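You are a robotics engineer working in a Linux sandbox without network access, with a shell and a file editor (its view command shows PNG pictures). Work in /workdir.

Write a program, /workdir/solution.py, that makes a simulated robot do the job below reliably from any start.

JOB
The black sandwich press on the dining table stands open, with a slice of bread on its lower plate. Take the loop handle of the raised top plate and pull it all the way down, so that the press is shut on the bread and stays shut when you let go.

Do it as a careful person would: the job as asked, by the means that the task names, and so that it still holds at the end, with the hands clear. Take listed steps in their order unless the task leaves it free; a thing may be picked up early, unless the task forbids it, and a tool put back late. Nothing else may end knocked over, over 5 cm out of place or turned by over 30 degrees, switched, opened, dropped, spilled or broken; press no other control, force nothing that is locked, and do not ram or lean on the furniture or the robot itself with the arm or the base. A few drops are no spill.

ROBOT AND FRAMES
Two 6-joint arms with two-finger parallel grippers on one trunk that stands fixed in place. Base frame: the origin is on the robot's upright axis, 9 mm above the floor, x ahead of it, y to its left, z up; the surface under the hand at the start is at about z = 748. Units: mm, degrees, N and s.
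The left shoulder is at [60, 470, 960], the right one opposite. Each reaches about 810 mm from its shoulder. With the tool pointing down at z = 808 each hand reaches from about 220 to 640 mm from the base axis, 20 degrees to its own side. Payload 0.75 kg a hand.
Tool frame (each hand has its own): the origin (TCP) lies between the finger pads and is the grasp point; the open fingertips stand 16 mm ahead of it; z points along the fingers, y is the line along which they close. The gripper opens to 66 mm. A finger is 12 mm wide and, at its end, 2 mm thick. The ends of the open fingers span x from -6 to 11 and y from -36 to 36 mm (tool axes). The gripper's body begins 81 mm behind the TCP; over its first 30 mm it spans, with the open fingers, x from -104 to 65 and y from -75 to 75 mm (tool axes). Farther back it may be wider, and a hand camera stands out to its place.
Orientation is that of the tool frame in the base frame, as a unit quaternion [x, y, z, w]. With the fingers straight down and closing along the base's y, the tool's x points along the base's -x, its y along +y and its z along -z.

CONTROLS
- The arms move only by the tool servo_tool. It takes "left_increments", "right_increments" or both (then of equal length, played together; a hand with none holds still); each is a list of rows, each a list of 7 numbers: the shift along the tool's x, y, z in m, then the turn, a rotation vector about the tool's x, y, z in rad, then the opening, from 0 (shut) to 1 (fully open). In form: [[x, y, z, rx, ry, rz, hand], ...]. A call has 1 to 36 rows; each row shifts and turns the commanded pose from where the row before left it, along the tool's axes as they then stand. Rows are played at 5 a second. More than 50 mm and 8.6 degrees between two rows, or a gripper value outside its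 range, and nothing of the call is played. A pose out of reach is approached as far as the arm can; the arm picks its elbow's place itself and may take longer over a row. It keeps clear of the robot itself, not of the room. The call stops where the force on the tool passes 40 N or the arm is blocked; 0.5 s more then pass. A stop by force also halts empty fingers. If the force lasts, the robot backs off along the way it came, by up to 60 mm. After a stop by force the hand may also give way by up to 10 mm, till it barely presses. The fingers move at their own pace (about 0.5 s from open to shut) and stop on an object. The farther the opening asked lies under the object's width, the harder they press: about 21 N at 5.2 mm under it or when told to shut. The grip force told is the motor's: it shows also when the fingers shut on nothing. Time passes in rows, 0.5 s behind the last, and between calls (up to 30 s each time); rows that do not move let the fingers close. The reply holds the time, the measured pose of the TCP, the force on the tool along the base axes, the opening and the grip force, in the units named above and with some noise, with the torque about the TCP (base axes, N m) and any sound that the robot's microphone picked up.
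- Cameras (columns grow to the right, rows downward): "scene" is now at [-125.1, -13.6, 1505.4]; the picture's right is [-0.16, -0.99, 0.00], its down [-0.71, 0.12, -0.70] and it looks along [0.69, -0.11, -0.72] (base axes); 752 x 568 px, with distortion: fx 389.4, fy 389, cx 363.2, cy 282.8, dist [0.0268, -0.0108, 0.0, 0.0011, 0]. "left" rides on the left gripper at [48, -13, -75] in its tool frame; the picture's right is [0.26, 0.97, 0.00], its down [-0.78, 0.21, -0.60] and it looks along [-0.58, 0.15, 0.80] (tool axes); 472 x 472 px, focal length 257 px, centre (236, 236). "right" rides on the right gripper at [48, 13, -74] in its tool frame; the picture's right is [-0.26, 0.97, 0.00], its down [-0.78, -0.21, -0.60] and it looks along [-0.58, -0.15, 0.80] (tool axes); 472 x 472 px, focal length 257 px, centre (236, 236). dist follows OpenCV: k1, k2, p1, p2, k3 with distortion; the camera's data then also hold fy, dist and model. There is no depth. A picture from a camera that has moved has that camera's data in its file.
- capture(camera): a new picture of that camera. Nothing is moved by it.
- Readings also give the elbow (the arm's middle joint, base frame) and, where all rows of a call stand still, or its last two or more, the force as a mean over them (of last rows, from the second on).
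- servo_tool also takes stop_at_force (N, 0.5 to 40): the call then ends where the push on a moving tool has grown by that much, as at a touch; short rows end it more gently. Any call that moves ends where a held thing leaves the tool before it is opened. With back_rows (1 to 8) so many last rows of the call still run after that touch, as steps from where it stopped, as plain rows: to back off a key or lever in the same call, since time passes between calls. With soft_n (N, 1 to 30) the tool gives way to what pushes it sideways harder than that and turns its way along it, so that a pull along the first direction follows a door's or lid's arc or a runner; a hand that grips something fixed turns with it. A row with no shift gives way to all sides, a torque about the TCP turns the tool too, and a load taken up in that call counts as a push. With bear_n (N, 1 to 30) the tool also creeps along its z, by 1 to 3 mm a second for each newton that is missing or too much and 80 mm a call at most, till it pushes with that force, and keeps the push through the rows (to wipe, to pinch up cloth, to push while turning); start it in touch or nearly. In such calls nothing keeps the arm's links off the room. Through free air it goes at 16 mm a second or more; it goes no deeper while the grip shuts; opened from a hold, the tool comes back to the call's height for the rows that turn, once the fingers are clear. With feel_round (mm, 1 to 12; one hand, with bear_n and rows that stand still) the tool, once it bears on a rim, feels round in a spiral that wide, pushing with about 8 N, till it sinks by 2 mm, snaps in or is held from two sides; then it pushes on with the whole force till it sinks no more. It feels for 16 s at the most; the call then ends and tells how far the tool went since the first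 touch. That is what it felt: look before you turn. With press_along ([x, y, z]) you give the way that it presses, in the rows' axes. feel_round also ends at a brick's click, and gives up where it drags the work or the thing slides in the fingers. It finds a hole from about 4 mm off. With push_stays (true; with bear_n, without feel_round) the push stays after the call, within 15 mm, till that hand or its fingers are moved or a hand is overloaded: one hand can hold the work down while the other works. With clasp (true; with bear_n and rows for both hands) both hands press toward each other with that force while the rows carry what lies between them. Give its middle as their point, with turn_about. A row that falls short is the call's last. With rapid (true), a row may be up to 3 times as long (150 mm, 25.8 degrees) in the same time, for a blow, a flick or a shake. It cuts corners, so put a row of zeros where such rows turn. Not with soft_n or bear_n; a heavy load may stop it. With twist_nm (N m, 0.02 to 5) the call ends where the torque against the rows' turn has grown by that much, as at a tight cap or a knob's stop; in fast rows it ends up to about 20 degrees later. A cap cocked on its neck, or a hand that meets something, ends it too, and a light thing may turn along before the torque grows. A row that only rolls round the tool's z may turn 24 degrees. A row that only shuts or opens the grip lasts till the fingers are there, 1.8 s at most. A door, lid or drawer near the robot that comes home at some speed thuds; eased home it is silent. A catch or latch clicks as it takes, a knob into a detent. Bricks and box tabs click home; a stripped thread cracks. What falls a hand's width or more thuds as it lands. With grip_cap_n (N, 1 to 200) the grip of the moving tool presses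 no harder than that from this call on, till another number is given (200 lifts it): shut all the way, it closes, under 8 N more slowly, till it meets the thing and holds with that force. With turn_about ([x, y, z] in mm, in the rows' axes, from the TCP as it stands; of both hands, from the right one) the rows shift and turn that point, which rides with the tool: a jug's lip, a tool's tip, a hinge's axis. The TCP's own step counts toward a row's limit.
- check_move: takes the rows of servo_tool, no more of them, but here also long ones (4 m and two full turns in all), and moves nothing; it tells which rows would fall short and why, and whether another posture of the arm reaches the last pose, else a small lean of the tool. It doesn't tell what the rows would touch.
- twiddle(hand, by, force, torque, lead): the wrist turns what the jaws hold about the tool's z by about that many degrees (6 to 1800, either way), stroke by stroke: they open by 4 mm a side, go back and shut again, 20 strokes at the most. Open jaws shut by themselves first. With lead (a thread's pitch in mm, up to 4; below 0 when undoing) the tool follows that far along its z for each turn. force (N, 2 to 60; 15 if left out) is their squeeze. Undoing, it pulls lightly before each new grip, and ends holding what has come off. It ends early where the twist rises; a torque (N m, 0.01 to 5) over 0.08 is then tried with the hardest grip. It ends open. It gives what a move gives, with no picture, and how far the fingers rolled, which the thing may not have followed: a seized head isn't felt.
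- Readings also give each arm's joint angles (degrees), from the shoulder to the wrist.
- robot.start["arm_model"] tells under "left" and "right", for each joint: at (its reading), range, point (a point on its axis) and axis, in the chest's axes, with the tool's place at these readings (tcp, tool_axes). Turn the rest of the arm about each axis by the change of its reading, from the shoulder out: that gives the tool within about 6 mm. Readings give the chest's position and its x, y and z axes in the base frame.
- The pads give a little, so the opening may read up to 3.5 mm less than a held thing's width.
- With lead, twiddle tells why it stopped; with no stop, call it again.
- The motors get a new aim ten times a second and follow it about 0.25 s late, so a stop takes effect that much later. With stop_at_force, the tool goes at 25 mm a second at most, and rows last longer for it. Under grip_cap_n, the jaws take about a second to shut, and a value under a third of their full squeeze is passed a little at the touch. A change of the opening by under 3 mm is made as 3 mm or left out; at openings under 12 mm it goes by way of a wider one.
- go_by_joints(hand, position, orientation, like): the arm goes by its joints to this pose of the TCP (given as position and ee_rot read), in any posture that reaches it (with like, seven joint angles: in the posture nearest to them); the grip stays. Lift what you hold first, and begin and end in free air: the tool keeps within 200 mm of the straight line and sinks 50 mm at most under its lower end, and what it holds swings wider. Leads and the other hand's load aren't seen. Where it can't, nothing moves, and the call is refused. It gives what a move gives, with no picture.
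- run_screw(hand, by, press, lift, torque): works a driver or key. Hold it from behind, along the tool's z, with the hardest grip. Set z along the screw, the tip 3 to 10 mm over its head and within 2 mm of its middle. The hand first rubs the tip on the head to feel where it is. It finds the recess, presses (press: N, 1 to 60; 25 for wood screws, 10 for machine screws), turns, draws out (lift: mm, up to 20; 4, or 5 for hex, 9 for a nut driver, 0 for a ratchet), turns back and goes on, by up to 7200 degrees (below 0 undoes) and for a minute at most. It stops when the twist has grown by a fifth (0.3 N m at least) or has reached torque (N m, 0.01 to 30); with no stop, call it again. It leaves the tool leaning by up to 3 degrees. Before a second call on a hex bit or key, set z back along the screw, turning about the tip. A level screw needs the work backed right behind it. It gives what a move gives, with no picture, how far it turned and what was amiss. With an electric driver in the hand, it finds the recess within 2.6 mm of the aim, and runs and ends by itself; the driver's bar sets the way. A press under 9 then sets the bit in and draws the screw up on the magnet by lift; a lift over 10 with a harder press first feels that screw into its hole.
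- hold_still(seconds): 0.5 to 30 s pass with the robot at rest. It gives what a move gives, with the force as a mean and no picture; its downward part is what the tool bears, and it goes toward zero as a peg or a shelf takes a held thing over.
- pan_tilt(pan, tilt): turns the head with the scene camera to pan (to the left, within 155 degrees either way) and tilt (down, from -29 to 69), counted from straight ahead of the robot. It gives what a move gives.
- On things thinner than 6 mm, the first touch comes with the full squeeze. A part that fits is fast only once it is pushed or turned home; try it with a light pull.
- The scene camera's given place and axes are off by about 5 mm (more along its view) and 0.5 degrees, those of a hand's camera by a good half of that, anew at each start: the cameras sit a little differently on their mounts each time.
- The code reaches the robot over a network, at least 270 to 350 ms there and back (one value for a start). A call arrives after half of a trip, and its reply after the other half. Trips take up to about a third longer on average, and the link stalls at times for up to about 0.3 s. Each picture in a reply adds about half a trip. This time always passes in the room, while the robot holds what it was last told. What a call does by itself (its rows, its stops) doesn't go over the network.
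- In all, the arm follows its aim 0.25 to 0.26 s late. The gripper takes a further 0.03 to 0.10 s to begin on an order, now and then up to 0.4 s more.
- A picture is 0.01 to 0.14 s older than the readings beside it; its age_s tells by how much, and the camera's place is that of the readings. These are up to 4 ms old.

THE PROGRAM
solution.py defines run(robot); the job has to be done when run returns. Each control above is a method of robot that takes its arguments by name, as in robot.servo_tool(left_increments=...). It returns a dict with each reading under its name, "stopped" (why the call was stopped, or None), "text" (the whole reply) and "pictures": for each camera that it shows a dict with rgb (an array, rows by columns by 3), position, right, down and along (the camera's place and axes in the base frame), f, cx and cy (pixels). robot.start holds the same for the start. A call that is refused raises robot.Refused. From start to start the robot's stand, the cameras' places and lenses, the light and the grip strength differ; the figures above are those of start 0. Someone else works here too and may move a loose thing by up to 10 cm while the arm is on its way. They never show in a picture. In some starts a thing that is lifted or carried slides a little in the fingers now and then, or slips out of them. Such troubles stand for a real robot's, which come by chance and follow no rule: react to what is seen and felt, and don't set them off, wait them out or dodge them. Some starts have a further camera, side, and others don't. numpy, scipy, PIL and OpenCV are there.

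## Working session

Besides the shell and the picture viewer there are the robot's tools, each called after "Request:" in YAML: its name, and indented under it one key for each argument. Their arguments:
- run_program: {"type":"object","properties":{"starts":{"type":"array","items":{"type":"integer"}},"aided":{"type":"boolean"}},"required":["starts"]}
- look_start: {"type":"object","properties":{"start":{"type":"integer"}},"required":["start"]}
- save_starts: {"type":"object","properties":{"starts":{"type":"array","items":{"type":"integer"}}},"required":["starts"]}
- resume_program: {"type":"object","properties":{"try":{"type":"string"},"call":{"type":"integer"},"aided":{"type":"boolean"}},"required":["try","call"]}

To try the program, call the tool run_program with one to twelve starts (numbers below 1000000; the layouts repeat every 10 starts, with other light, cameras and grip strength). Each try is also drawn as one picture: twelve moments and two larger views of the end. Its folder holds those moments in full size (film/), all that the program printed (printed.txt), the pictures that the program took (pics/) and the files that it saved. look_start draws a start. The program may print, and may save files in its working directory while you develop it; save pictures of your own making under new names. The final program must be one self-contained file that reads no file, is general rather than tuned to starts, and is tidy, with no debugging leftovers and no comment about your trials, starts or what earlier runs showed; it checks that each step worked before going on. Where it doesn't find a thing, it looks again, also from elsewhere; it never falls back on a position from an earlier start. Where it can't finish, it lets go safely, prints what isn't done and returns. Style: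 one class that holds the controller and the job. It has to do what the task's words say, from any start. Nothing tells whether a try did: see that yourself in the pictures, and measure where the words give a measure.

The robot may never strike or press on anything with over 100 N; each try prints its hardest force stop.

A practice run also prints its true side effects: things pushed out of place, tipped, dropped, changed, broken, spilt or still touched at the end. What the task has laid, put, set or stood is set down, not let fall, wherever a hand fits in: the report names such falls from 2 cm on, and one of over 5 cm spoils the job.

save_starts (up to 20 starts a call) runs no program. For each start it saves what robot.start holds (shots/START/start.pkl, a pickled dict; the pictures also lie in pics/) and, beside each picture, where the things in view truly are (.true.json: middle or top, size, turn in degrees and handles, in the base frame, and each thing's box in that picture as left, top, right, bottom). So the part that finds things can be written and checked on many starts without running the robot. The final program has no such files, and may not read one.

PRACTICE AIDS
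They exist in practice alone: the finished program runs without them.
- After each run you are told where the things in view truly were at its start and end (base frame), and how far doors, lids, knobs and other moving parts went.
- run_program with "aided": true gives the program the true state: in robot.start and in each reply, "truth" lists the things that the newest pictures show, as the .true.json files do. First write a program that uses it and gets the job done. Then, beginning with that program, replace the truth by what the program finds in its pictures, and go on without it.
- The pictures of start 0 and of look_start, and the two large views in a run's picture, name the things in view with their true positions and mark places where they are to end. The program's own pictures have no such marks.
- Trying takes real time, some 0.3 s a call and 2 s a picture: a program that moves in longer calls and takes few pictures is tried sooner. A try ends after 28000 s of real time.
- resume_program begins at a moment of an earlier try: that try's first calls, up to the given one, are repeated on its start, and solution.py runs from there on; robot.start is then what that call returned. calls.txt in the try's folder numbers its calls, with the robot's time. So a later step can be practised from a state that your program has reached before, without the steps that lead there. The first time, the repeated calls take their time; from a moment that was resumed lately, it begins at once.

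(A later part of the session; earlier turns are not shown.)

```bash
cd /workdir/work; cat control.py; cat dbg.py; cat mkdbg.sh; cat rep.py
```

```text
def locate(views):
    """Search the whole table: with the room's cameras together, then with each view alone."""
    room = [name for name in views if name not in SIDES]
    yaws = np.radians(np.arange(-80, 81, 8))
    for names in [room] + [[name] for name in views if [name] != room]:
        leading = [views[name] for name in names]
        ordered = leading + [view for name, view in views.items() if name not in names]
        cover = ROUGH + np.diag([35, 35, 0, 0.05, 0, 0]) ** 2 * (names[0] in SIDES)
        results = [fit_all(ordered, pose, cover)
                   for lids in np.radians([[100, 85, 70, 55], [40, 27, 14, 1]])
                   for pose in search(leading, (620, 0, HINGE_Z), (330, 1200), yaws, lids, 8)]
        if results:
            best = max(results, key=lambda result: result["score"])
            x, y, _, yaw, lid, _ = best["pose"]
            again = fit_all(ordered, np.array([x, y, HINGE_Z, yaw, lid, 1.0]), cover)
            best = max(best, again, key=lambda result: result["score"])
            if best["score"] > 100 and best["match"] > 0.6:
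                return best
    return None


def shoulder_of(hand):
    return SHOULDER * [1, SIDES[hand], 1]


def tool_of(readings, hand):
    """The measured place and axes (as columns) of a hand's tool."""
    return np.array(readings[hand + "_position"]), Rotation.from_quat(readings[hand + "_ee_rot"]).as_matrix()


def robot_solids(readings, camera, eye):
    """Convex point sets that cover the parts of the robot which a camera may see."""
    ball = grid(*[(-1, 0, 1)] * 3)
    ball /= np.maximum(np.linalg.norm(ball, axis=1), 1)[:, None]
    solids = [grid(np.linspace(-270, 170, 12), np.linspace(-620, 620, 25), (833,))]
    if np.linalg.norm(eye - HEAD) > 200:
        solids += [corners((-225, -35, 833), (-155, 35, 1500)), HEAD + 110 * ball]
    for hand in SIDES:
        position, axes = tool_of(readings, hand)
        gap = readings[hand + "_opening"] / 2
        finger = np.vstack([corners((-8, gap - 2, 18), (13, gap + 5, 18)),
                            corners((-20, gap - 2, -60), (28, gap + 30, -60))])
        pieces = [finger, finger * [1, -1, 1]]
        if hand != camera:
            pieces += [corners((-45, -80, -115), (45, 80, -60)), corners((-115, -35, -160), (45, 35, -85))]
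            shoulder, elbow = shoulder_of(hand), np.array(readings[hand + "_elbow"])
            joints = [shoulder - 110 * UP, shoulder, elbow, position - WRIST * axes[:, 2], position - 100 * axes[:, 2]]
            for start, end, radius in zip(joints, joints[1:], (80, 45, 55, 55)):
                solids.append(np.vstack([start + radius * ball, end + radius * ball]))
            solids.append(elbow + 70 * ball)
        solids += [position + piece @ axes.T for piece in pieces]
    return solids


def handle_pose(pose, grasp, lid, depth):
    """The tool's pose with the TCP depth mm past the handle's bar, at this lid angle.

    The fingers close across the bar. They point from the front at a raised lid and
    from above at a shut one, and more steeply from afar, which keeps the wrist bent.
    grasp: which way up the hand is, its turn along the bar, and its levelling.
    """
    roll, skew, levelling = grasp
    pitch = np.radians(65) - np.interp(depth, [-200, 0], [LEVELLING, levelling]) * lid
    axes = turn(UP * (pose[3] + np.pi)) @ turn([0, -pitch, 0])
    along, across = axes @ [-np.cos(skew), np.sin(skew), 0], roll * axes[:, 2]
    bar = place(np.r_[pose[:4], lid, pose[5]], [LID], BAR[None])[0]
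    return bar + depth * along, np.column_stack([np.cross(across, along), across, along])


def lookout_pose(hand, outward):
    """A high pose from which a hand's camera overlooks the table, so many degrees to its side."""
    heading = turn(UP * SIDES[hand] * np.radians(outward))
    return shoulder_of(hand) + heading @ [220, 0, 320], heading @ turn([0, np.radians(158), 0])


class PressCloser:
    """Finds the press, pulls its lid down by the handle and checks that it stays shut.

    A step that does not work raises RuntimeError; the hand then lets go and the job
    begins again from what the cameras show.
    """

    def __init__(self, robot):
        self.robot = robot
        self.readings = robot.start
        self.cameras = [name for name in ("scene", "side", "left", "right") if name in robot.start["pictures"]]
        self.aims = {hand: tool_of(robot.start, hand) for hand in SIDES}  # the commanded poses
        self.pose = self.cover = None  # the press's pose and its covariance
        self.sightings = []  # the room cameras' views in which it was found, with their fits
        self.bias = np.zeros(3)  # the TCP as it is read, less where it truly is
        self.trail = np.zeros(3)  # the TCP as it is commanded, less as it is read
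        self.hand = self.grasp = None
        self.at_handle = False
        self.pressed = False

    def run(self):
        for _ in range(ATTEMPTS):
            try:
                self.let_go()
                self.find_press()
                if not self.pressed or self.pose[4] > SHUT:
                    self.choose_hand()
                    self.take_handle()
                    self.pull_down()
                    self.press_home()
                    self.let_go()
                    self.check_shut()
                print("Done: the press is shut and the hands are clear.")
                return
            except (RuntimeError, self.robot.Refused) as trouble:
                print(f"Setback: {trouble}.")
        try:
            self.let_go()
        except (RuntimeError, self.robot.Refused) as trouble:
            print(f"The hand could not draw back: {trouble}.")
        print("Not done: the press was not seen to be shut.")

    # Moving and looking

    def move(self, hand, poses, opening, step=25.0):
        """Command a hand through these poses, in straight lines, step mm a row at most."""
        position, axes = self.aims[hand]
        rows = []
        for goal, goal_axes in poses:
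            shift, spin = goal - position, Rotation.from_matrix(axes.T @ goal_axes).as_rotvec()
            count = int(np.ceil(max(np.linalg.norm(shift) / step, np.linalg.norm(spin) / np.radians(6), 1)))
            for _ in range(count):
                rows.append(np.r_[axes.T @ shift / count / 1000, spin / count, opening].tolist())
                axes = axes @ turn(spin / count)
            position = goal
        for first in range(0, len(rows), 36):
            self.readings = self.robot.servo_tool(**{hand + "_increments": rows[first:first + 36]})
            if self.readings["stopped"]:
                break
        reached, reached_axes = self.aims[hand] = tool_of(self.readings, hand)
        if self.readings["stopped"]:
            raise RuntimeError(self.readings["stopped"])
        if np.linalg.norm(reached - position) > 40 or Rotation.from_matrix(axes.T @ reached_axes).magnitude() > 0.2:
            raise RuntimeError(f"the {hand} arm fell short of its goal")
        self.aims[hand] = position, axes

    def goal(self, lid, depth):
        """The command that brings the working hand to this pose at the handle."""
        position, axes = handle_pose(self.pose, self.grasp, lid, depth)
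        return position + self.bias + self.trail, axes

    def miss(self, depth):
        """How far that hand is from its place at this depth, along the tool's axes."""
        position, axes = handle_pose(self.pose, self.grasp, self.pose[4], depth)
        return (position + self.bias - tool_of(self.readings, self.hand)[0]) @ axes

    def look(self, camera):
        picture = dict(self.robot.capture(camera=camera)["pictures"][camera], camera=camera)
        solids = robot_solids(self.readings, camera, np.array(picture["position"]))
        if camera in SIDES:
            return make_view(picture, solids, self.readings[camera + "_position"], (0.05, 5))
        return make_view(picture, solids, picture["position"], (0.007, 4))

    def close_in(self, depth):
        """Go to this depth before the handle and refine the press's pose by the hand's camera."""
        self.move(self.hand, [self.goal(self.pose[4], depth)], 1)
        found = fit(self.look(self.hand), self.pose, self.cover + DRIFT)
        if not found or found["match"] < 0.4 or found["bar"] < 0.5 or found["surprise"] > 4.5:
            raise RuntimeError("the handle is not where it was seen")
        self.pose, self.cover, self.bias = found["pose"], found["cover"], found["fix"][3:]

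    def swing(self, end):
        """Carry the held handle along its arc, from where it is to this lid angle."""
        raised = self.pose[4]

        def holding(lid):
            return self.goal(lid, GRIP_DEPTH + CREEP * (raised - lid))

        aim = self.aims[self.hand][0]
        start = min(np.linspace(0, raised, 100), key=lambda lid: np.linalg.norm(holding(lid)[0] - aim))
        angles = np.linspace(start, end, int(np.ceil(abs(end - start) / np.radians(2.1))) + 1)[1:]
        for first in range(0, len(angles), 12):
            self.move(self.hand, [holding(lid) for lid in angles[first:first + 12]], 0)
            self.check_grip()

    def check_unmoved(self):
        """The room's cameras must still show the press's edges where they were found."""
        lost = []
        for before, fitted in self.sightings:
            now = self.look(before["camera"])
            *_, pixels, normals = outline(now, fitted["pose"], fitted["fix"])
            if len(pixels):
                old, new = (edge_strength(view, pixels, normals, 2).max(axis=1) for view in (before, now))
                lost.extend(new[old > 0.5] < 0.25)
        if sum(lost) > max(0.25 * len(lost), 8):
            raise RuntimeError("the press has been moved")

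    def check_grip(self):
        opening = self.readings[self.hand + "_opening"]
        if not 8 < opening < 28:
            raise RuntimeError(f"the fingers do not hold the handle (opening {opening:.0f} mm)")

    # The job's steps

    def find_press(self):
        """Look from where the robot stands, then from above in three directions."""
        for outward, pan in ((None, None), (-40, 0), (0, 45), (40, -45)):
            if outward is not None:
                for hand in SIDES:
                    self.move(hand, [lookout_pose(hand, outward)], 1)
                if "head pan, tilt" in self.readings:
                    self.readings = self.robot.pan_tilt(pan=pan, tilt=42)
            found = locate({camera: self.look(camera) for camera in self.cameras})
            if found:
                self.pose, self.cover = found["pose"], found["cover"]
                self.sightings = [(view, fitted) for view, fitted in found["fits"] if view["camera"] not in SIDES]
                return
        raise RuntimeError("the press is not in sight")

    def choose_hand(self):
        """Take the hand and grasp that spare the arm a full stretch, where it reads false forces."""
        options = []
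        for hand in SIDES:
            shoulder = shoulder_of(hand)
            roll = 1 if (self.pose[:3] - shoulder) @ axes_of(self.pose)[BASE][:, 1] > 0 else -1
            for skew, extra in itertools.product(np.radians(np.arange(-24, 25, 3)), np.linspace(0, 0.12, 7)):
                grasp = (roll, skew, LEVELLING + extra)
                position, axes = handle_pose(self.pose, grasp, self.pose[4], GRIP_DEPTH)
                stretch = np.linalg.norm(position - WRIST * axes[:, 2] - shoulder)
                options.append((stretch + 2 * max(stretch - 545, 0) + 400 * skew ** 2 + 350 * extra, hand, grasp))
        _, hand, grasp = min(options)
        if self.hand and (hand, grasp[0]) != (self.hand, self.grasp[0]):
            self.move(self.hand, [lookout_pose(self.hand, 0)], 1)
        self.hand, self.grasp = hand, grasp
        self.bias, self.trail = np.zeros(3), np.zeros(3)

    def take_handle(self):
        """Close in by stages, looking again at each, and shut the fingers on the bar.

        The hand always comes in forwards, so that it trails its command by a steady amount.
        """
        self.pressed = False
        self.close_in(-200)
        self.at_handle = True
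        for _ in range(3):
            self.close_in(-110)
            self.close_in(-45)
            self.trail = self.aims[self.hand][0] - tool_of(self.readings, self.hand)[0]
            if (np.abs(self.miss(-45)) < [30, 12, 25]).all():
                break
        else:
            raise RuntimeError("the hand does not line up with the handle")
        self.check_unmoved()
        self.move(self.hand, [self.goal(self.pose[4], GRIP_DEPTH)], 0.8, step=10)
        if (np.abs(self.miss(GRIP_DEPTH)) > [30, 14, 14]).any():
            raise RuntimeError("the fingers do not get round the handle")
        self.move(self.hand, [self.aims[self.hand]], 0)
        self.check_grip()

    def pull_down(self):
        """Swing the lid to just above its shut place.

        Let go halfway, it would slam. So the pull goes on after a stop, and a lid that
        stays blocked is raised again.
        """
        for _ in range(3):
            try:
                self.swing(min(self.pose[4], np.radians(3)))
                return
            except RuntimeError:
                self.check_grip()
        self.swing(self.pose[4])
        raise RuntimeError("the lid does not go down")

    def press_home(self):
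        """Lower the handle in short steps until the push rises or the hand stays behind."""
        pushes, trails = [], []
        for _ in range(18):
            position, axes = self.aims[self.hand]
            pushes.append(self.readings[self.hand + "_force"][2])
            trails.append(self.readings[self.hand + "_position"][2] - position[2])
            if pushes[-1] > min(pushes) + 10 or trails[-1] > min(trails) + 6:
                self.pressed = True
                return
            self.move(self.hand, [(position - 4 * UP, axes)], 0)
            self.check_grip()
        raise RuntimeError("the lid's stop was not felt")

    def let_go(self):
        """Take the load off the handle, open the fingers and draw them straight back."""
        if not self.at_handle:
            return
        position, axes = tool_of(self.readings, self.hand)[0], self.aims[self.hand][1]
        if self.readings[self.hand + "_opening"] < 40:
            self.move(self.hand, [(position, axes)], 0)
            self.move(self.hand, [(position, axes)], 0.7)
        self.move(self.hand, [(position - 70 * axes[:, 2], axes)], 0.7, step=12)
        self.move(self.hand, [(position - 190 * axes[:, 2], axes)], 1)
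        self.at_handle = False

    def check_shut(self):
        """With the hand clear, measure the lid's angle in new pictures."""
        views = [self.look(camera) for camera in self.cameras if camera not in SIDES or camera == self.hand]
        pose = np.r_[self.pose[:4], 0.02, self.pose[5]]
        found = fit_all(views[::-1], pose, self.cover + np.diag([12, 12, 0, 0.05, 0.08, 0]) ** 2)
        if found["score"] < 60 or found["match"] < 0.55 or found["pose"][4] > SHUT:
            raise RuntimeError("the lid does not look shut")


def run(robot):
    PressCloser(robot).run()


import pickle
np.set_printoptions(precision=1, suppress=True, linewidth=220)
LOG = []
_fit_all, _fit = fit_all, fit
DEG = [1, 1, 1, 57.3, 57.3, 100]


class Dbg(PressCloser):
    def move(self, hand, poses, opening, step=25.0):
        import inspect
        try:
            super().move(hand, poses, opening, step)
        finally:
            r = self.readings
            LOG.append(("move", r))
            extra = [l for l in r["text"].split("\n") if not l.startswith(("left", "right", "chest", "clock", "head"))]
            print("  %-12s t%5.1f" % (inspect.stack()[1].function, r["clock"]), hand[0], np.array(r[hand + "_position"]), "lag", self.aims[hand][0] - r[hand + "_position"],
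                  "F", r[hand + "_force"], "op", r[hand + "_opening"], r["stopped"] or "", extra or "")

    def look(self, camera):
        v = super().look(camera)
        LOG.append(("look " + camera, {k: v[k] for k in v if k not in ("light", "dark", "free")}))
        return v

    def close_in(self, depth):
        global fit
        def spy(*a):
            f = _fit(*a)
            print("  track", f and (f["pose"] * DEG), f and f["fix"] * np.repeat([57.3, 1], 3), f and "'m%.2f n%d b%.2f s%.1f" % (f["match"], f["hits"], f["bar"], f["surprise"]))
            return f
        fit = spy
        try:
            super().close_in(depth)
        finally:
            fit = _fit

    def miss(self, depth):
        m = super().miss(depth)
        print("  miss", depth, m)
        return m

    def find_press(self):
        super().find_press()
        print("  found", self.pose * DEG)

    def choose_hand(self):
        super().choose_hand()
        print("  hand", self.hand, self.grasp[0], round(np.degrees(self.grasp[1])), round(65 - 100 * self.grasp[2]))

    def check_shut(self):
        global fit_all
        def spy(*a):
            f = _fit_all(*a)
            print("  check", f["pose"] * DEG, "sc %d m%.2f" % (f["score"], f["match"]), ["%d/%d" % (g["hits"], g["points"]) for _, g in f["fits"]])
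            return f
        fit_all = spy
        try:
            super().check_shut()
        finally:
            fit_all = _fit_all


def run(robot):
    import io, sys
    OUT, BUF = sys.stdout, io.StringIO()
    sys.stdout = BUF
    LOG.append(("start", robot.start))
    try:
        globals().get("Fault", Dbg)(robot).run()
    finally:
        pickle.dump(LOG, open("log.pkl", "wb"))
        sys.stdout = OUT
        open("dbg.txt", "w").write(BUF.getvalue())
        F = max(np.linalg.norm(r[h + "_force"]) for k, r in LOG if k == "move" for h in SIDES)
        print("maxF %.0f" % F, *[l.strip()[:110] for l in BUF.getvalue().split("\n") if l.startswith(("  hand", "  check", "  found")) or l[:1].isalpha()], sep=" | ")
cd /workdir/work; cat vision.py control.py > full.py
sed 's/^        if sum(lost) > max/        print("lost", sum(lost), len(lost))\n&/' full.py | cat - dbg.py $1 > ../solution.py
import sys,glob,re
for d in sorted(glob.glob('/workdir/runs/'+sys.argv[1]+'*')):
    print('==',d.split('/')[-1])
    for l in open(d+'/dbg.txt'):
        l=l.rstrip()
        if l.startswith('  track'): l='  track '+l[l.rfind("'m"):] if "'m" in l else l
        if re.match(sys.argv[2] if len(sys.argv)>2 else r'  (track|miss|found|hand|check|pull|take)|Set|Done|Not|The',l): print(l[:170])
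```

```bash
cd /workdir/work; sh mkdbg.sh; tail -5 ../solution.py; ls ../runs | tail -12
```

```text
        pickle.dump(LOG, open("log.pkl", "wb"))
        sys.stdout = OUT
        open("dbg.txt", "w").write(BUF.getvalue())
        F = max(np.linalg.norm(r[h + "_force"]) for k, r in LOG if k == "move" for h in SIDES)
        print("maxF %.0f" % F, *[l.strip()[:110] for l in BUF.getvalue().split("\n") if l.startswith(("  hand", "  check", "  found")) or l[:1].isalpha()], sep=" | ")
011_start38
012_start0
013_start0
013_start142
013_start31
013_start33
013_start34
013_start35
013_start36
013_start37
013_start38
013_start39
```

Request:
run_program:
  starts: [33,34,37,38]

```text
start 33: the program ran to its end; ended at 50 s after 33 calls; force stops 0; side effects: none; picture: runs/014_start33/film.png
truly, at the start (base frame, mm): sandwich press plate middle [613.0, -62.0, 963.0], turned to 100.0 degrees (shut 0.0, open 100.0); fruit bowl middle [540.0, 457.0, 941.0], turned -57.0 degrees
truly, at the end (base frame, mm): sandwich press plate middle [424.0, -56.0, 852.0], turned to 0.9 degrees (shut 0.0, open 100.0); sandwich press switch middle [308.0, -164.0, 785.0], turned to -7.0 degrees (shut -7.0, open 7.0); sandwich press middle [446.0, -56.0, 791.0], turned -91.0 degrees; fruit bowl middle [540.0, 457.0, 941.0], turned -57.0 degrees
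truly, parts that move: sandwich press plate turns from 0 (shut) to 100 (open) degrees: 100 at the start, 0.4 to 100 on the way, 0.9 at the end; sandwich press switch turns from -7 (shut) to 7 (open) degrees: -7 at the start, -7 to -7 on the way, -7 at the end
maxF 25 | found [576.9 -67.9 820.1  -1.5 101.2  98.9] | hand right -1 -18 10 | lost 1 54 | check [554.8 -61.7 835.1  -0.7   2.3  99.1] sc 179 m0.83 ['74/103', '73/75', '63/75'] | Done: the press is shut and the hands are clear.

start 34: the program ran to its end; ended at 50 s after 34 calls; force stops 0; side effects: none; picture: runs/014_start34/film.png
truly, at the start (base frame, mm): sandwich press plate middle [696.0, 596.0, 968.0], turned to 100.0 degrees (shut 0.0, open 100.0); sandwich press switch middle [405.0, 463.0, 790.0], turned to -7.0 degrees (shut -7.0, open 7.0); slice of bread middle [516.0, 582.0, 827.0]; thick envelope middle [298.0, -810.0, 885.0], turned 85.0 degrees; thick envelope middle [300.0, -807.0, 877.0], turned 96.0 degrees; thick envelope middle [293.0, -797.0, 861.0], turned 99.0 degrees; sandwich press middle [534.0, 583.0, 795.0], turned -86.0 degrees; thick envelope middle [294.0, -807.0, 865.0], turned 105.0 degrees; thick envelope middle [300.0, -822.0, 881.0], turned 86.0 degrees; thick envelope middle [312.0, -812.0, 869.0], turned 84.0 degrees
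truly, at the end (base frame, mm): sandwich press plate middle [510.0, 581.0, 857.0], turned to 0.7 degrees (shut 0.0, open 100.0); sandwich press middle [533.0, 583.0, 795.0], turned -85.0 degrees; thick envelope middle [298.0, -810.0, 885.0], turned 85.0 degrees; thick envelope middle [300.0, -807.0, 877.0], turned 96.0 degrees; thick envelope middle [293.0, -797.0, 861.0], turned 99.0 degrees; thick envelope middle [294.0, -807.0, 865.0], turned 105.0 degrees; thick envelope middle [300.0, -822.0, 881.0], turned 86.0 degrees; thick envelope middle [312.0, -812.0, 869.0], turned 84.0 degrees
truly, parts that move: sandwich press plate turns from 0 (shut) to 100 (open) degrees: 100 at the start, -0 to 100 on the way, 0.7 at the end; sandwich press switch turns from -7 (shut) to 7 (open) degrees: -7 at the start, -7 to -7 on the way, -7 at the end
maxF 23 | found [661.1 599.  831.1   5.   99.5 100.6] | hand left -1 -3 18 | lost 11 151 | check [657.8 594.6 827.2   4.6   0.2 101.3] sc 269 m0.84 ['138/171', '92/104', '80/93'] | Done: the press is shut and the hands are clear.

start 37: the program ran to its end; ended at 43 s after 29 calls; force stops 0; side effects: none; picture: runs/014_start37/film.png
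truly, at the start (base frame, mm): sandwich press plate middle [608.0, -130.0, 966.0], turned to 81.7 degrees (shut 0.0, open 100.0); sandwich press switch middle [356.0, -247.0, 780.0], turned to -7.0 degrees (shut -7.0, open 7.0); fruit bowl middle [544.0, 383.0, 935.0], turned -53.0 degrees
truly, at the end (base frame, mm): sandwich press plate middle [465.0, -135.0, 847.0], turned to 0.7 degrees (shut 0.0, open 100.0); sandwich press switch middle [356.0, -250.0, 780.0], turned to -7.0 degrees (shut -7.0, open 7.0); sandwich press middle [488.0, -134.0, 786.0], turned -88.0 degrees; fruit bowl middle [544.0, 383.0, 935.0], turned -53.0 degrees
truly, parts that move: sandwich press plate turns from 0 (shut) to 100 (open) degrees: 81.7 at the start, 0 to 81.9 on the way, 0.7 at the end; sandwich press switch turns from -7 (shut) to 7 (open) degrees: -7 at the start, -7 to -7 on the way, -7 at the end
maxF 20 | found [ 590.6 -127.   822.8    1.9   81.7  100.1] | hand right -1 -6 22 | lost 0 62 | check [ 611.6 -119.4  825.7    2.7   -0.3  100.1] sc 168 m0.96 ['124/127', '50/55'] | Done: the press is shut and the hands are clear.

start 38: the program ran to its end; ended at 47 s after 31 calls; force stops 0; side effects: none; picture: runs/014_start38/film.png
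truly, at the start (base frame, mm): sandwich press plate middle [623.0, -891.0, 971.0], turned to 100.0 degrees (shut 0.0, open 100.0); sandwich press switch middle [323.0, -781.0, 793.0], turned to -7.0 degrees (shut -7.0, open 7.0)
truly, at the end (base frame, mm): sandwich press plate middle [479.0, -767.0, 861.0], turned to 0.9 degrees (shut 0.0, open 100.0); sandwich press switch middle [321.0, -774.0, 793.0], turned to -7.0 degrees (shut -7.0, open 7.0); sandwich press middle [496.0, -782.0, 799.0], turned -131.0 degrees
truly, parts that move: sandwich press plate turns from 0 (shut) to 100 (open) degrees: 100 at the start, 0.4 to 100 on the way, 0.9 at the end; sandwich press switch turns from -7 (shut) to 7 (open) degrees: -7 at the start, -7 to -7 on the way, -7 at the end
maxF 31 | found [ 594.4 -859.2  825.5  -40.5   99.9  100.7] | hand right -1 -3 10 | lost 1 136 | check [ 590.3 -857.4  829.9  -40.9    1.4  101. ] sc 211 m0.84 ['116/123', '69/97', '60/73'] | Done: the press is shut and the hands are clear.
```

```bash
cd /workdir; python3 work/rep.py 014 '  (swing|press|let|take|miss)'
```

```text
== 014_start33
  miss -45 [ 1.  -2.5  0.4]
  take_handle  t 18.1 r [ 626.7  -60.3 1128.6] lag [ 0.8 -1.1  5.5] F [-18.6, -16.4, -3.6] op 53.0
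  miss 6.0 [ 1.  0. -2.]
  take_handle  t 19.3 r [ 628.2  -59.1 1125.5] lag [-0.7 -2.3  8.6] F [-10.8, -9.6, -1.3] op 19.1
  swing        t 22.6 r [ 509.   -55.8 1124.5] lag [-6.6 -2.3  7. ] F [11.2, 13.2, 6.9] op 17.6
  swing        t 26.1 r [ 389.7  -51.5 1060.1] lag [-1.7 -3.5 14.5] F [5.4, 11.0, 1.5] op 16.1
  swing        t 29.3 r [312.1 -55.3 970. ] lag [-6.9  2.8  3.5] F [7.4, 8.6, -0.2] op 15.6
  swing        t 32.4 r [271.9 -54.9 855.2] lag [-1.8  4.   2.3] F [3.4, 3.5, 4.0] op 14.7
  press_home   t 33.7 r [271.  -54.8 847.9] lag [-0.9  3.9  5.6] F [-0.9, -2.4, 2.2] op 14.7
  press_home   t 34.7 r [270.4 -54.7 844.7] lag [-0.3  3.8  4.8] F [-0.5, 0.4, 4.9] op 14.7
  press_home   t 35.8 r [270.2 -54.5 842.4] lag [-0.1  3.6  3.1] F [-0.2, 4.0, 4.4] op 14.5
  press_home   t 36.8 r [269.5 -54.3 837.2] lag [0.6 3.4 4.3] F [-1.9, 1.6, 4.7] op 14.5
  press_home   t 37.9 r [269.2 -54.4 833.6] lag [0.9 3.5 3.9] F [-2.8, 0.8, 4.3] op 14.5
  press_home   t 39.0 r [269.3 -53.6 829.5] lag [0.8 2.7 4. ] F [-2.5, 0.1, 5.3] op 14.5
  press_home   t 40.1 r [269.2 -53.2 827.5] lag [0.9 2.3 2. ] F [-3.0, 0.0, 6.5] op 14.3
  press_home   t 41.2 r [269.  -53.  825.3] lag [1.1 2.1 0.2] F [-3.6, -0.7, 9.3] op 14.3
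  press_home   t 42.2 r [269.  -52.4 822.3] lag [ 1.1  1.5 -0.8] F [-5.4, -6.8, 11.7] op 14.3
  let_go       t 43.2 r [268.9 -52.4 821.8] lag [0.1 0.  0.5] F [-2.3, 2.6, 8.8] op 14.3
  let_go       t 44.5 r [271.3 -53.7 820.9] lag [-2.3  1.3  1.4] F [-0.4, -0.8, 2.8] op 46.2
  let_go       t 46.7 r [241.2 -75.3 870. ] lag [-2.5  1.8 11.8] F [5.4, 14.0, -6.2] op 46.2
  let_go       t 48.5 r [ 189.4 -112.9  969.9] lag [-2.6  3.3 13.9] F [1.1, -1.7, -10.2] op 66.0
== 014_start34
  miss -45 [ 8.8 -3.2 -3. ]
  take_handle  t 18.5 l [ 728.1  587.  1124.7] lag [ 0.4 -1.8  3.1] F [-21.2, -3.9, -7.7] op 53.0
  miss 6.0 [ 0.9  1.1 -1.7]
  take_handle  t 19.6 l [ 730.4  585.6 1120. ] lag [-1.9 -0.4  7.8] F [-12.4, -1.4, 0.2] op 18.5
  swing        t 22.9 l [ 604.6  577.  1116.7] lag [-4.5 -1.5  8.6] F [15.1, 4.2, 4.6] op 17.2
  swing        t 26.1 l [ 485.4  568.5 1053.8] lag [-2.6 -1.8 13.3] F [16.6, 3.5, -3.2] op 15.5
  swing        t 29.2 l [399.1 561.2 957.9] lag [-1.1 -0.9  5.7] F [17.6, 5.5, -5.0] op 16.0
  swing        t 32.2 l [361.6 556.1 847.6] lag [ 0.6  1.6 -3. ] F [-0.1, -1.0, 4.5] op 15.6
  press_home   t 33.2 l [361.4 555.9 843.3] lag [ 0.8  1.8 -2.7] F [-3.2, -3.0, 4.1] op 15.4
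  press_home   t 34.2 l [361.  555.7 839. ] lag [ 1.2  2.  -2.4] F [-2.5, -1.1, 6.7] op 15.4
  press_home   t 35.4 l [360.6 555.6 834.2] lag [ 1.6  2.1 -1.6] F [-3.8, 1.7, 5.3] op 15.4
  press_home   t 36.4 l [360.7 555.8 831.2] lag [ 1.5  1.9 -2.6] F [-6.9, -0.4, 11.1] op 15.4
  press_home   t 37.5 l [360.8 555.5 827.5] lag [ 1.4  2.2 -2.9] F [-11.3, 0.6, 13.6] op 15.4
  press_home   t 38.5 l [362.5 556.1 824.6] lag [-0.3  1.6 -4. ] F [-8.1, 0.7, 13.3] op 14.6
  press_home   t 39.5 l [363.8 556.4 822.5] lag [-1.6  1.3 -5.9] F [-9.1, 0.3, 11.9] op 14.2
  press_home   t 40.5 l [365.1 556.4 820. ] lag [-2.9  1.3 -7.4] F [-10.0, 1.0, 11.5] op 13.6
  press_home   t 41.5 l [366.5 557.2 818.1] lag [-4.3  0.5 -9.5] F [-12.7, -1.5, 11.9] op 13.1
  let_go       t 42.6 l [366.  557.2 818.1] lag [0.5 0.  0. ] F [-5.1, -1.8, 2.3] op 13.1
  let_go       t 44.7 l [365.4 557.2 817.9] lag [1.1 0.  0.2] F [-2.7, -1.2, -1.0] op 45.8
  let_go       t 46.8 l [336.1 551.8 879.1] lag [-0.3 -0.6  1.6] F [11.8, 3.1, -5.5] op 45.8
  let_go       t 48.6 l [281.2 540.5 982.8] lag [1.9 0.3 5.2] F [2.0, -0.4, -8.8] op 65.8
== 014_start37
  miss -45 [ 3.4 -3.6 -0.5]
  take_handle  t 16.2 r [ 581.5 -130.5 1121. ] lag [ 2.  -0.1  3.9] F [-15.5, -11.5, -5.7] op 53.0
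  miss 6.0 [-0.1 -2.  -2.4]
  take_handle  t 17.4 r [ 582.9 -130.7 1120.9] lag [0.6 0.1 4. ] F [-12.0, -8.3, 0.8] op 18.0
  swing        t 20.7 r [ 464.3 -133.1 1075. ] lag [-5.  -0.8  6.6] F [8.7, 7.7, 4.7] op 16.6
  swing        t 24.0 r [ 366.5 -135.9  975.8] lag [-3.5 -0.6 12.3] F [8.4, 11.3, 0.6] op 15.1
  swing        t 27.2 r [ 316.7 -140.1  864.7] lag [-4.   2.5 -3. ] F [2.0, 0.5, 2.5] op 14.4
  swing        t 28.6 r [ 312.7 -140.   840.3] lag [-3.1  2.3 -1.3] F [0.3, 0.6, 3.0] op 14.2
  press_home   t 29.7 r [ 312.  -140.1  835.4] lag [-2.4  2.4 -0.4] F [-1.3, 0.5, 3.7] op 13.9
  press_home   t 30.7 r [ 311.3 -140.3  831.4] lag [-1.7  2.6 -0.4] F [-1.2, 1.1, 3.4] op 13.9
  press_home   t 31.8 r [ 311.1 -140.3  825.9] lag [-1.5  2.6  1.1] F [-2.0, -1.3, 5.5] op 13.9
  press_home   t 32.8 r [ 310.9 -140.3  823. ] lag [-1.3  2.6 -0. ] F [-2.5, 0.2, 5.6] op 13.9
  press_home   t 33.9 r [ 310.6 -140.4  820.4] lag [-1.   2.7 -1.4] F [-4.4, -0.5, 8.9] op 13.9
  press_home   t 34.9 r [ 310.6 -140.1  817.9] lag [-1.   2.4 -2.9] F [-6.4, -4.0, 11.5] op 13.9
  press_home   t 36.0 r [ 310.6 -140.3  814.2] lag [-1.   2.6 -3.2] F [-6.9, -5.3, 15.5] op 13.9
  let_go       t 37.0 r [ 310.5 -140.3  814. ] lag [0.1 0.  0.2] F [-4.7, 6.8, 7.0] op 13.9
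  let_go       t 38.3 r [ 312.3 -141.6  814.5] lag [-1.7  1.3 -0.3] F [0.3, 3.7, 3.9] op 45.8
  let_go       t 40.3 r [ 282.  -150.1  866. ] lag [-2.   1.6 10.6] F [5.5, 11.6, -6.8] op 45.8
  let_go       t 42.2 r [ 230.3 -165.6  971.2] lag [-2.8  3.  12.4] F [2.3, 1.9, -9.1] op 66.0
== 014_start38
  miss -45 [-4.7 -5.9 -1.2]
  take_handle  t 18.5 r [ 652.9 -894.5 1130.6] lag [ 1.  -1.1  5.7] F [-26.9, 14.5, -7.2] op 53.1
  miss 6.0 [0.3 1.1 1.1]
  take_handle  t 19.8 r [ 654.7 -894.7 1126.3] lag [-0.8 -0.9 10. ] F [1.5, 1.0, 1.6] op 17.8
  swing        t 23.1 r [ 558.3 -818.9 1124. ] lag [-3.1  6.3 10.7] F [15.4, -11.8, 3.5] op 16.4
  swing        t 26.3 r [ 464.3 -745.3 1061.1] lag [ 0.4  8.9 15.5] F [12.7, -13.2, -3.0] op 15.0
  swing        t 29.8 r [ 396.6 -687.5  961.4] lag [ 2.6  6.3 11.2] F [15.2, -13.8, -8.0] op 15.3
  swing        t 32.8 r [ 370.  -661.3  856.8] lag [ 1.4  3.6 -3.8] F [0.8, -4.0, 4.9] op 14.8
  press_home   t 33.9 r [ 370.  -660.8  851.7] lag [ 1.4  3.1 -2.7] F [-0.9, -2.8, 4.0] op 14.8
  press_home   t 34.9 r [ 369.6 -660.4  848.2] lag [ 1.8  2.7 -3.2] F [-0.8, -3.4, 3.5] op 14.8
  press_home   t 36.1 r [ 369.4 -660.   842.6] lag [ 2.   2.3 -1.6] F [-1.0, -1.7, 4.6] op 14.8
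  press_home   t 37.1 r [ 369.5 -659.9  838.4] lag [ 1.9  2.2 -1.4] F [-3.1, -1.5, 6.6] op 14.7
  press_home   t 38.2 r [ 369.8 -659.6  835.8] lag [ 1.6  1.9 -2.8] F [-4.0, 1.0, 9.6] op 14.7
  press_home   t 39.2 r [ 369.8 -659.6  833.1] lag [ 1.6  1.9 -4.1] F [-4.9, 1.8, 13.9] op 14.7
  let_go       t 40.3 r [ 369.7 -658.9  832.7] lag [ 0.1 -0.7  0.4] F [-1.5, 2.9, 0.5] op 14.7
  let_go       t 41.5 r [ 368.2 -659.   832.1] lag [ 1.6 -0.6  1. ] F [-2.2, 3.1, -1.4] op 46.8
  let_go       t 43.6 r [ 344.2 -643.9  892.2] lag [-0.8  1.6  3.4] F [11.7, -6.8, -5.4] op 46.8
  let_go       t 45.5 r [ 296.8 -612.9  995.3] lag [1.4 0.4 7.4] F [-0.4, -0.9, -9.5] op 65.7
```

View /workdir/runs/014_start38/film.png

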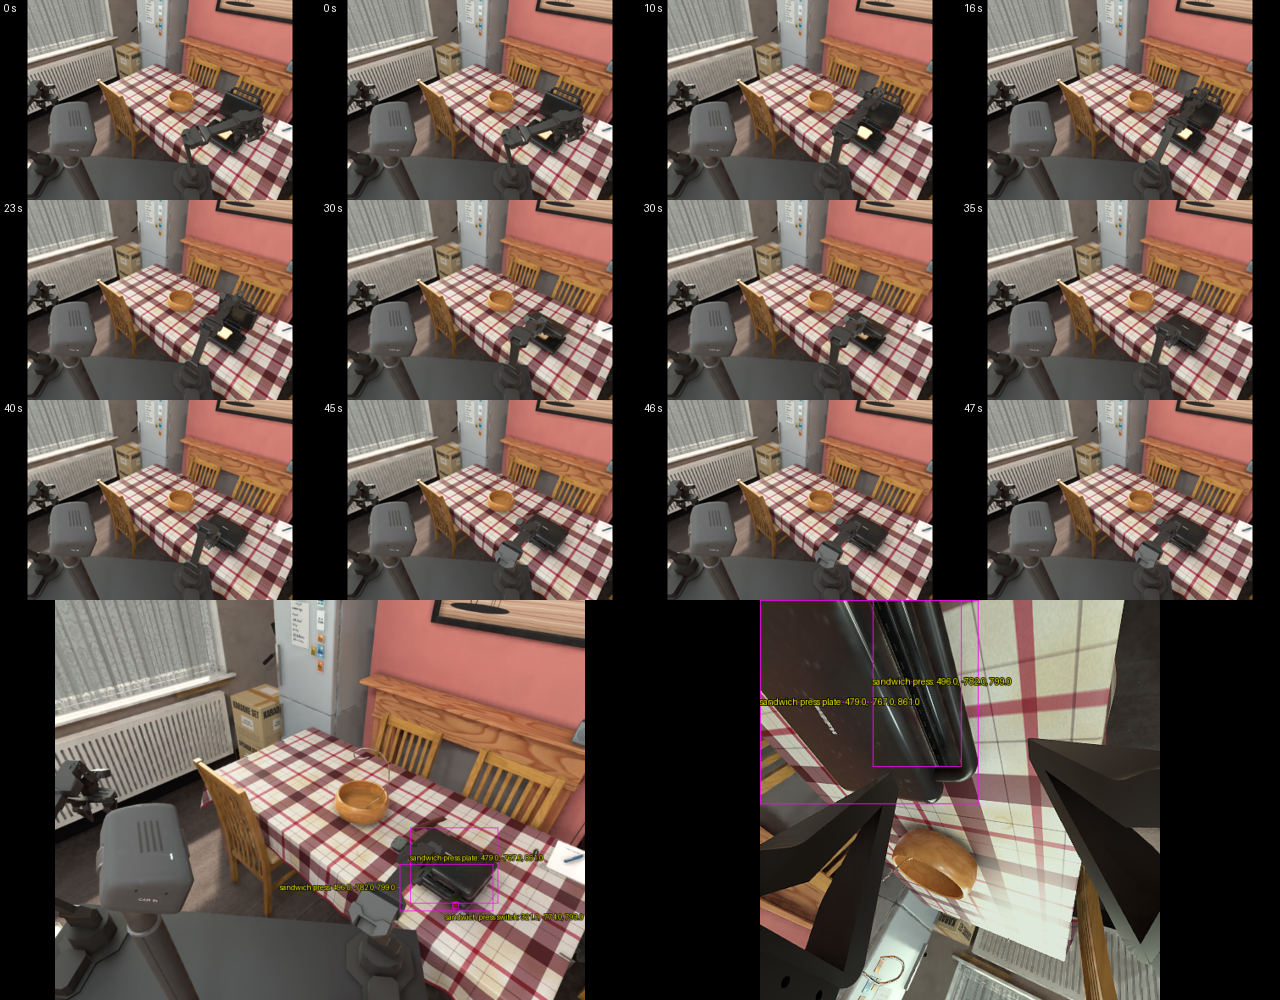

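Request:
run_program:
  starts: [1000,1011,1022,1033,1044,1055,1066,1077,1088,1099,2342,2345]

```text
start 1000: the program ran to its end; ended at 50 s after 33 calls; force stops 0; side effects: none; picture: runs/015_start1000/film.png
truly, at the start (base frame, mm): sandwich press plate middle [610.0, -83.0, 954.0], turned to 100.0 degrees (shut 0.0, open 100.0)
truly, at the end (base frame, mm): sandwich press plate middle [424.0, -64.0, 842.0], turned to 0.7 degrees (shut 0.0, open 100.0); sandwich press switch middle [299.0, -162.0, 775.0], turned to -7.0 degrees (shut -7.0, open 7.0); sandwich press middle [447.0, -67.0, 781.0], turned -96.0 degrees
truly, parts that move: sandwich press plate turns from 0 (shut) to 100 (open) degrees: 100 at the start, 0 to 100 on the way, 0.7 at the end; sandwich press switch turns from -7 (shut) to 7 (open) degrees: -7 at the start, -7 to -7 on the way, -7 at the end
maxF 19 | found [575.1 -87.4 809.3  -5.7 100.5  98.9] | hand right -1 -18 10 | lost 1 128 | check [562.4 -87.8 820.9  -7.3   0.6  98.4] sc 148 m0.75 ['95/121', '89/111'] | Done: the press is shut and the hands are clear.

start 1011: the program ran to its end; ended at 48 s after 30 calls; force stops 0; side effects: none; picture: runs/015_start1011/film.png
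truly, at the start (base frame, mm): sandwich press plate middle [633.0, -129.0, 954.0], turned to 100.0 degrees (shut 0.0, open 100.0)
truly, at the end (base frame, mm): sandwich press plate middle [443.0, -117.0, 843.0], turned to 0.7 degrees (shut 0.0, open 100.0); sandwich press switch middle [324.0, -222.0, 776.0], turned to -7.0 degrees (shut -7.0, open 7.0); sandwich press middle [466.0, -118.0, 782.0], turned -93.0 degrees
truly, parts that move: sandwich press plate turns from 0 (shut) to 100 (open) degrees: 100 at the start, -0 to 100 on the way, 0.7 at the end; sandwich press switch turns from -7 (shut) to 7 (open) degrees: -7 at the start, -7 to -7 on the way, -7 at the end
maxF 22 | found [ 598.9 -115.7  820.    -4.3  100.8  100. ] | hand right -1 -18 10 | lost 3 125 | check [ 592.4 -115.1  814.8   -3.1   -1.1   99.4] sc 88 m0.60 ['131/220', '35/57'] | Done: the press is shut and the hands are clear.

start 1022: the program ran to its end; ended at 49 s after 33 calls; force stops 0; side effects: none; picture: runs/015_start1022/film.png
truly, at the start (base frame, mm): sandwich press plate middle [658.0, -152.0, 955.0], turned to 100.0 degrees (shut 0.0, open 100.0)
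truly, at the end (base frame, mm): sandwich press plate middle [471.0, -138.0, 844.0], turned to 0.7 degrees (shut 0.0, open 100.0); sandwich press switch middle [350.0, -241.0, 777.0], turned to -7.0 degrees (shut -7.0, open 7.0); sandwich press middle [494.0, -139.0, 783.0], turned -93.0 degrees
truly, parts that move: sandwich press plate turns from 0 (shut) to 100 (open) degrees: 100 at the start, 0 to 100 on the way, 0.7 at the end; sandwich press switch turns from -7 (shut) to 7 (open) degrees: -7 at the start, -7 to -7 on the way, -7 at the end
maxF 22 | found [ 610.8 -158.5  817.    -5.5  100.7   99.6] | hand right -1 -12 10 | lost 0 129 | check [ 602.1 -140.8  827.6   -6.1    1.6   98.9] sc 125 m0.76 ['117/143', '19/26', '25/43'] | Done: the press is shut and the hands are clear.

start 1033: the program ran to its end; ended at 51 s after 34 calls; force stops 0; side effects: none; picture: runs/015_start1033/film.png
truly, at the start (base frame, mm): sandwich press plate middle [613.0, -62.0, 963.0], turned to 100.0 degrees (shut 0.0, open 100.0); fruit bowl middle [540.0, 457.0, 941.0], turned -57.0 degrees
truly, at the end (base frame, mm): sandwich press plate middle [427.0, -55.0, 852.0], turned to 0.7 degrees (shut 0.0, open 100.0); sandwich press switch middle [309.0, -161.0, 785.0], turned to -7.0 degrees (shut -7.0, open 7.0); sandwich press middle [450.0, -55.0, 791.0], turned -92.0 degrees; fruit bowl middle [540.0, 457.0, 941.0], turned -57.0 degrees
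truly, parts that move: sandwich press plate turns from 0 (shut) to 100 (open) degrees: 100 at the start, -0 to 100 on the way, 0.7 at the end; sandwich press switch turns from -7 (shut) to 7 (open) degrees: -7 at the start, -7 to -7 on the way, -7 at the end
maxF 24 | found [565.6 -56.6 820.2  -2.1 100.8  99. ] | hand right -1 -18 10 | lost 2 71 | check [552.  -54.  843.3  -1.6   2.   97.7] sc 195 m0.85 ['90/99', '60/68', '72/93'] | Done: the press is shut and the hands are clear.

start 1044: the program ran to its end; ended at 157 s after 112 calls; force stops 0; side effects: none; picture: runs/015_start1044/film.png
truly, at the start (base frame, mm): sandwich press plate middle [696.0, 596.0, 968.0], turned to 100.0 degrees (shut 0.0, open 100.0); sandwich press switch middle [405.0, 463.0, 790.0], turned to -7.0 degrees (shut -7.0, open 7.0); slice of bread middle [516.0, 582.0, 827.0]; thick envelope middle [298.0, -810.0, 885.0], turned 85.0 degrees; thick envelope middle [300.0, -807.0, 877.0], turned 96.0 degrees; thick envelope middle [293.0, -797.0, 861.0], turned 99.0 degrees; sandwich press middle [534.0, 583.0, 795.0], turned -86.0 degrees; thick envelope middle [294.0, -807.0, 865.0], turned 105.0 degrees; thick envelope middle [300.0, -822.0, 881.0], turned 86.0 degrees; thick envelope middle [312.0, -812.0, 869.0], turned 84.0 degrees
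truly, at the end (base frame, mm): sandwich press plate middle [509.0, 581.0, 856.0], turned to 0.6 degrees (shut 0.0, open 100.0); sandwich press switch middle [404.0, 463.0, 790.0], turned to -7.0 degrees (shut -7.0, open 7.0); sandwich press middle [532.0, 583.0, 795.0], turned -86.0 degrees; thick envelope middle [298.0, -810.0, 885.0], turned 85.0 degrees; thick envelope middle [300.0, -807.0, 877.0], turned 96.0 degrees; thick envelope middle [293.0, -797.0, 861.0], turned 99.0 degrees; thick envelope middle [294.0, -807.0, 865.0], turned 105.0 degrees; thick envelope middle [300.0, -822.0, 881.0], turned 86.0 degrees; thick envelope middle [312.0, -812.0, 869.0], turned 84.0 degrees
truly, parts that move: sandwich press plate turns from 0 (shut) to 100 (open) degrees: 100 at the start, -0 to 100 on the way, 0.6 at the end; sandwich press switch turns from -7 (shut) to 7 (open) degrees: -7 at the start, -7 to -7 on the way, -7 at the end
maxF 21 | found [654.5 593.9 830.6   4.8 100.3  99.9] | hand left -1 0 20 | lost 3 162 | check [665.5 586.7 826.7   4.6   6.6 100.5] sc 224 m0.83 ['126/149', '57/76', '79/91'] | Setback: the lid does not look shut. | found [675.  586.9 807.1   5.2   8.  102.5] | hand left -1 -3 22 | lost 0 113 | check [671.5 585.3 809.8   4.2   8.  102.3] sc 254 m0.85 ['135/162', '69/78', '86/101'] | Setback: the lid does not look shut. | found [672.8 586.2 808.5   4.8   8.1 102.3] | hand left -1 -3 22 | lost 0 112 | check [670.4 583.6 810.4   4.2   7.9 102.1] sc 263 m0.87 ['135/160', '73/78', '88/104'] | Setback: the lid does not look shut. | found [671.3 590.2 809.3   5.2   8.1 102.1] | hand left -1 -3 22 | Setback: the handle is not where it was seen. | found [658.7 590.5 822.8   5.2   0.7 101. ] | hand left -1 -3 22 | lost 0 87 | check [656.3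 590.6 830.8   4.2   0.1 100.6] sc 268 m0.86 ['153/179', '75/82', '75/91'] | Done: the press is shut and the hands are clear.

start 1055: the program ran to its end; ended at 49 s after 32 calls; force stops 0; side effects: none; picture: runs/015_start1055/film.png
truly, at the start (base frame, mm): sandwich press plate middle [601.0, -549.0, 962.0], turned to 100.0 degrees (shut 0.0, open 100.0); sandwich press switch middle [319.0, -399.0, 784.0], turned to -7.0 degrees (shut -7.0, open 7.0); slice of bread middle [480.0, -414.0, 821.0]; sandwich press middle [492.0, -428.0, 790.0], turned -138.0 degrees
truly, at the end (base frame, mm): sandwich press plate middle [476.0, -409.0, 851.0], turned to 0.7 degrees (shut 0.0, open 100.0); sandwich press middle [491.0, -426.0, 790.0], turned -138.0 degrees
truly, parts that move: sandwich press plate turns from 0 (shut) to 100 (open) degrees: 100 at the start, -0 to 100 on the way, 0.7 at the end; sandwich press switch turns from -7 (shut) to 7 (open) degrees: -7 at the start, -7 to -7 on the way, -7 at the end
maxF 19 | found [ 575.6 -509.6  823.1  -46.7  100.1  100. ] | hand right -1 -9 22 | lost 0 90 | check [ 579.9 -521.7  829.5  -47.2    1.   100.4] sc 120 m0.71 ['71/111', '36/45', '62/82'] | Done: the press is shut and the hands are clear.

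start 1066: the program ran to its end; ended at 50 s after 31 calls; force stops 0; side effects: none; picture: runs/015_start1066/film.png
truly, at the start (base frame, mm): sandwich press plate middle [686.0, 195.0, 955.0], turned to 100.0 degrees (shut 0.0, open 100.0)
truly, at the end (base frame, mm): sandwich press plate middle [497.0, 190.0, 844.0], turned to 0.7 degrees (shut 0.0, open 100.0); sandwich press middle [520.0, 190.0, 782.0], turned -89.0 degrees
truly, parts that move: sandwich press plate turns from 0 (shut) to 100 (open) degrees: 100 at the start, 0 to 100 on the way, 0.7 at the end; sandwich press switch turns from -7 (shut) to 7 (open) degrees: -7 at the start, -7 to -7 on the way, -7 at the end
maxF 22 | found [625.7 206.5 825.7   1.6  99.7  99.1] | hand left 1 9 14 | lost 0 116 | check [644.8 204.9 815.7   1.8  -0.9  99.6] sc 109 m0.80 ['106/128', '26/36'] | Done: the press is shut and the hands are clear.

start 1077: the program ran to its end; ended at 42 s after 29 calls; force stops 0; side effects: none; picture: runs/015_start1077/film.png
truly, at the start (base frame, mm): sandwich press plate middle [608.0, -130.0, 966.0], turned to 81.7 degrees (shut 0.0, open 100.0); sandwich press switch middle [356.0, -247.0, 780.0], turned to -7.0 degrees (shut -7.0, open 7.0); fruit bowl middle [544.0, 383.0, 935.0], turned -53.0 degrees
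truly, at the end (base frame, mm): sandwich press plate middle [467.0, -134.0, 847.0], turned to 0.8 degrees (shut 0.0, open 100.0); sandwich press middle [490.0, -133.0, 786.0], turned -88.0 degrees; fruit bowl middle [544.0, 383.0, 935.0], turned -53.0 degrees
truly, parts that move: sandwich press plate turns from 0 (shut) to 100 (open) degrees: 81.7 at the start, 0.4 to 82.2 on the way, 0.8 at the end; sandwich press switch turns from -7 (shut) to 7 (open) degrees: -7 at the start, -7 to -7 on the way, -7 at the end
maxF 19 | found [ 618.2 -131.2  820.7    0.5   81.8  100.1] | hand right -1 -9 22 | lost 1 67 | check [ 608.4 -128.1  827.1    0.4    0.1   99.7] sc 169 m0.94 ['122/125', '56/65'] | Done: the press is shut and the hands are clear.

start 1088: the program ran to its end; ended at 47 s after 32 calls; force stops 0; side effects: none; picture: runs/015_start1088/film.png
truly, at the start (base frame, mm): sandwich press plate middle [623.0, -891.0, 971.0], turned to 100.0 degrees (shut 0.0, open 100.0); sandwich press switch middle [323.0, -781.0, 793.0], turned to -7.0 degrees (shut -7.0, open 7.0)
truly, at the end (base frame, mm): sandwich press plate middle [479.0, -766.0, 861.0], turned to 0.9 degrees (shut 0.0, open 100.0); sandwich press switch middle [321.0, -772.0, 793.0], turned to -7.0 degrees (shut -7.0, open 7.0); sandwich press middle [496.0, -781.0, 799.0], turned -132.0 degrees
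truly, parts that move: sandwich press plate turns from 0 (shut) to 100 (open) degrees: 100 at the start, 0.3 to 100 on the way, 0.9 at the end; sandwich press switch turns from -7 (shut) to 7 (open) degrees: -7 at the start, -7 to -7 on the way, -7 at the end
maxF 34 | found [ 592.3 -863.4  823.3  -40.6  100.2  100.5] | hand right -1 -3 10 | lost 1 84 | check [ 591.9 -858.8  834.5  -41.3   -0.2   99.8] sc 165 m0.79 ['89/119', '52/67', '64/75'] | Done: the press is shut and the hands are clear.

start 1099: the program ran to its end; ended at 49 s after 32 calls; force stops 0; side effects: none; picture: runs/015_start1099/film.png
truly, at the start (base frame, mm): sandwich press plate middle [635.0, 182.0, 955.0], turned to 100.0 degrees (shut 0.0, open 100.0)
truly, at the end (base frame, mm): sandwich press plate middle [448.0, 164.0, 844.0], turned to 0.7 degrees (shut 0.0, open 100.0); sandwich press middle [470.0, 166.0, 783.0], turned -85.0 degrees
truly, parts that move: sandwich press plate turns from 0 (shut) to 100 (open) degrees: 100 at the start, 0.1 to 100 on the way, 0.7 at the end; sandwich press switch turns from -7 (shut) to 7 (open) degrees: -7 at the start, -7 to -7 on the way, -7 at the end
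maxF 25 | found [581.2 186.8 824.2   6.4  99.7  99.6] | hand left 1 6 22 | lost 5 144 | check [581.1 170.  817.7   5.5   1.5  99.9] sc 166 m0.88 ['117/133', '27/32', '41/46'] | Done: the press is shut and the hands are clear.

start 2342: the program ran to its end; ended at 45 s after 29 calls; force stops 0; side effects: none; picture: runs/015_start2342/film.png
truly, at the start (base frame, mm): sandwich press plate middle [658.0, -152.0, 955.0], turned to 100.0 degrees (shut 0.0, open 100.0)
truly, at the end (base frame, mm): sandwich press plate middle [468.0, -138.0, 844.0], turned to 0.8 degrees (shut 0.0, open 100.0); sandwich press switch middle [348.0, -242.0, 777.0], turned to -7.0 degrees (shut -7.0, open 7.0); sandwich press middle [491.0, -139.0, 783.0], turned -93.0 degrees
truly, parts that move: sandwich press plate turns from 0 (shut) to 100 (open) degrees: 100 at the start, 0.1 to 100 on the way, 0.8 at the end; sandwich press switch turns from -7 (shut) to 7 (open) degrees: -7 at the start, -7 to -7 on the way, -7 at the end
maxF 20 | found [ 614.6 -144.9  819.5   -4.6  100.   100.2] | hand right -1 -15 10 | lost 1 61 | check [ 604.5 -135.4  825.5   -4.    -0.2   99.7] sc 166 m0.87 ['119/140', '66/72'] | Done: the press is shut and the hands are clear.

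start 2345: the program ran to its end; ended at 53 s after 35 calls; force stops 0; side effects: none; picture: runs/015_start2345/film.png
truly, at the start (base frame, mm): sandwich press plate middle [601.0, -549.0, 962.0], turned to 100.0 degrees (shut 0.0, open 100.0); sandwich press switch middle [319.0, -399.0, 784.0], turned to -7.0 degrees (shut -7.0, open 7.0); slice of bread middle [480.0, -414.0, 821.0]; sandwich press middle [492.0, -428.0, 790.0], turned -138.0 degrees
truly, at the end (base frame, mm): sandwich press plate middle [478.0, -412.0, 851.0], turned to 0.7 degrees (shut 0.0, open 100.0); sandwich press switch middle [320.0, -401.0, 784.0], turned to -7.0 degrees (shut -7.0, open 7.0); sandwich press middle [493.0, -429.0, 790.0], turned -138.0 degrees
truly, parts that move: sandwich press plate turns from 0 (shut) to 100 (open) degrees: 100 at the start, -0 to 100 on the way, 0.7 at the end; sandwich press switch turns from -7 (shut) to 7 (open) degrees: -7 at the start, -7 to -7 on the way, -7 at the end
maxF 23 | found [ 571.5 -511.1  831.8  -46.    95.7   98.4] | hand right -1 -9 22 | lost 1 164 | check [ 577.  -521.5  833.1  -48.3    0.7   99.4] sc 259 m0.93 ['105/107', '88/97', '80/88'] | Done: the press is shut and the hands are clear.
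```

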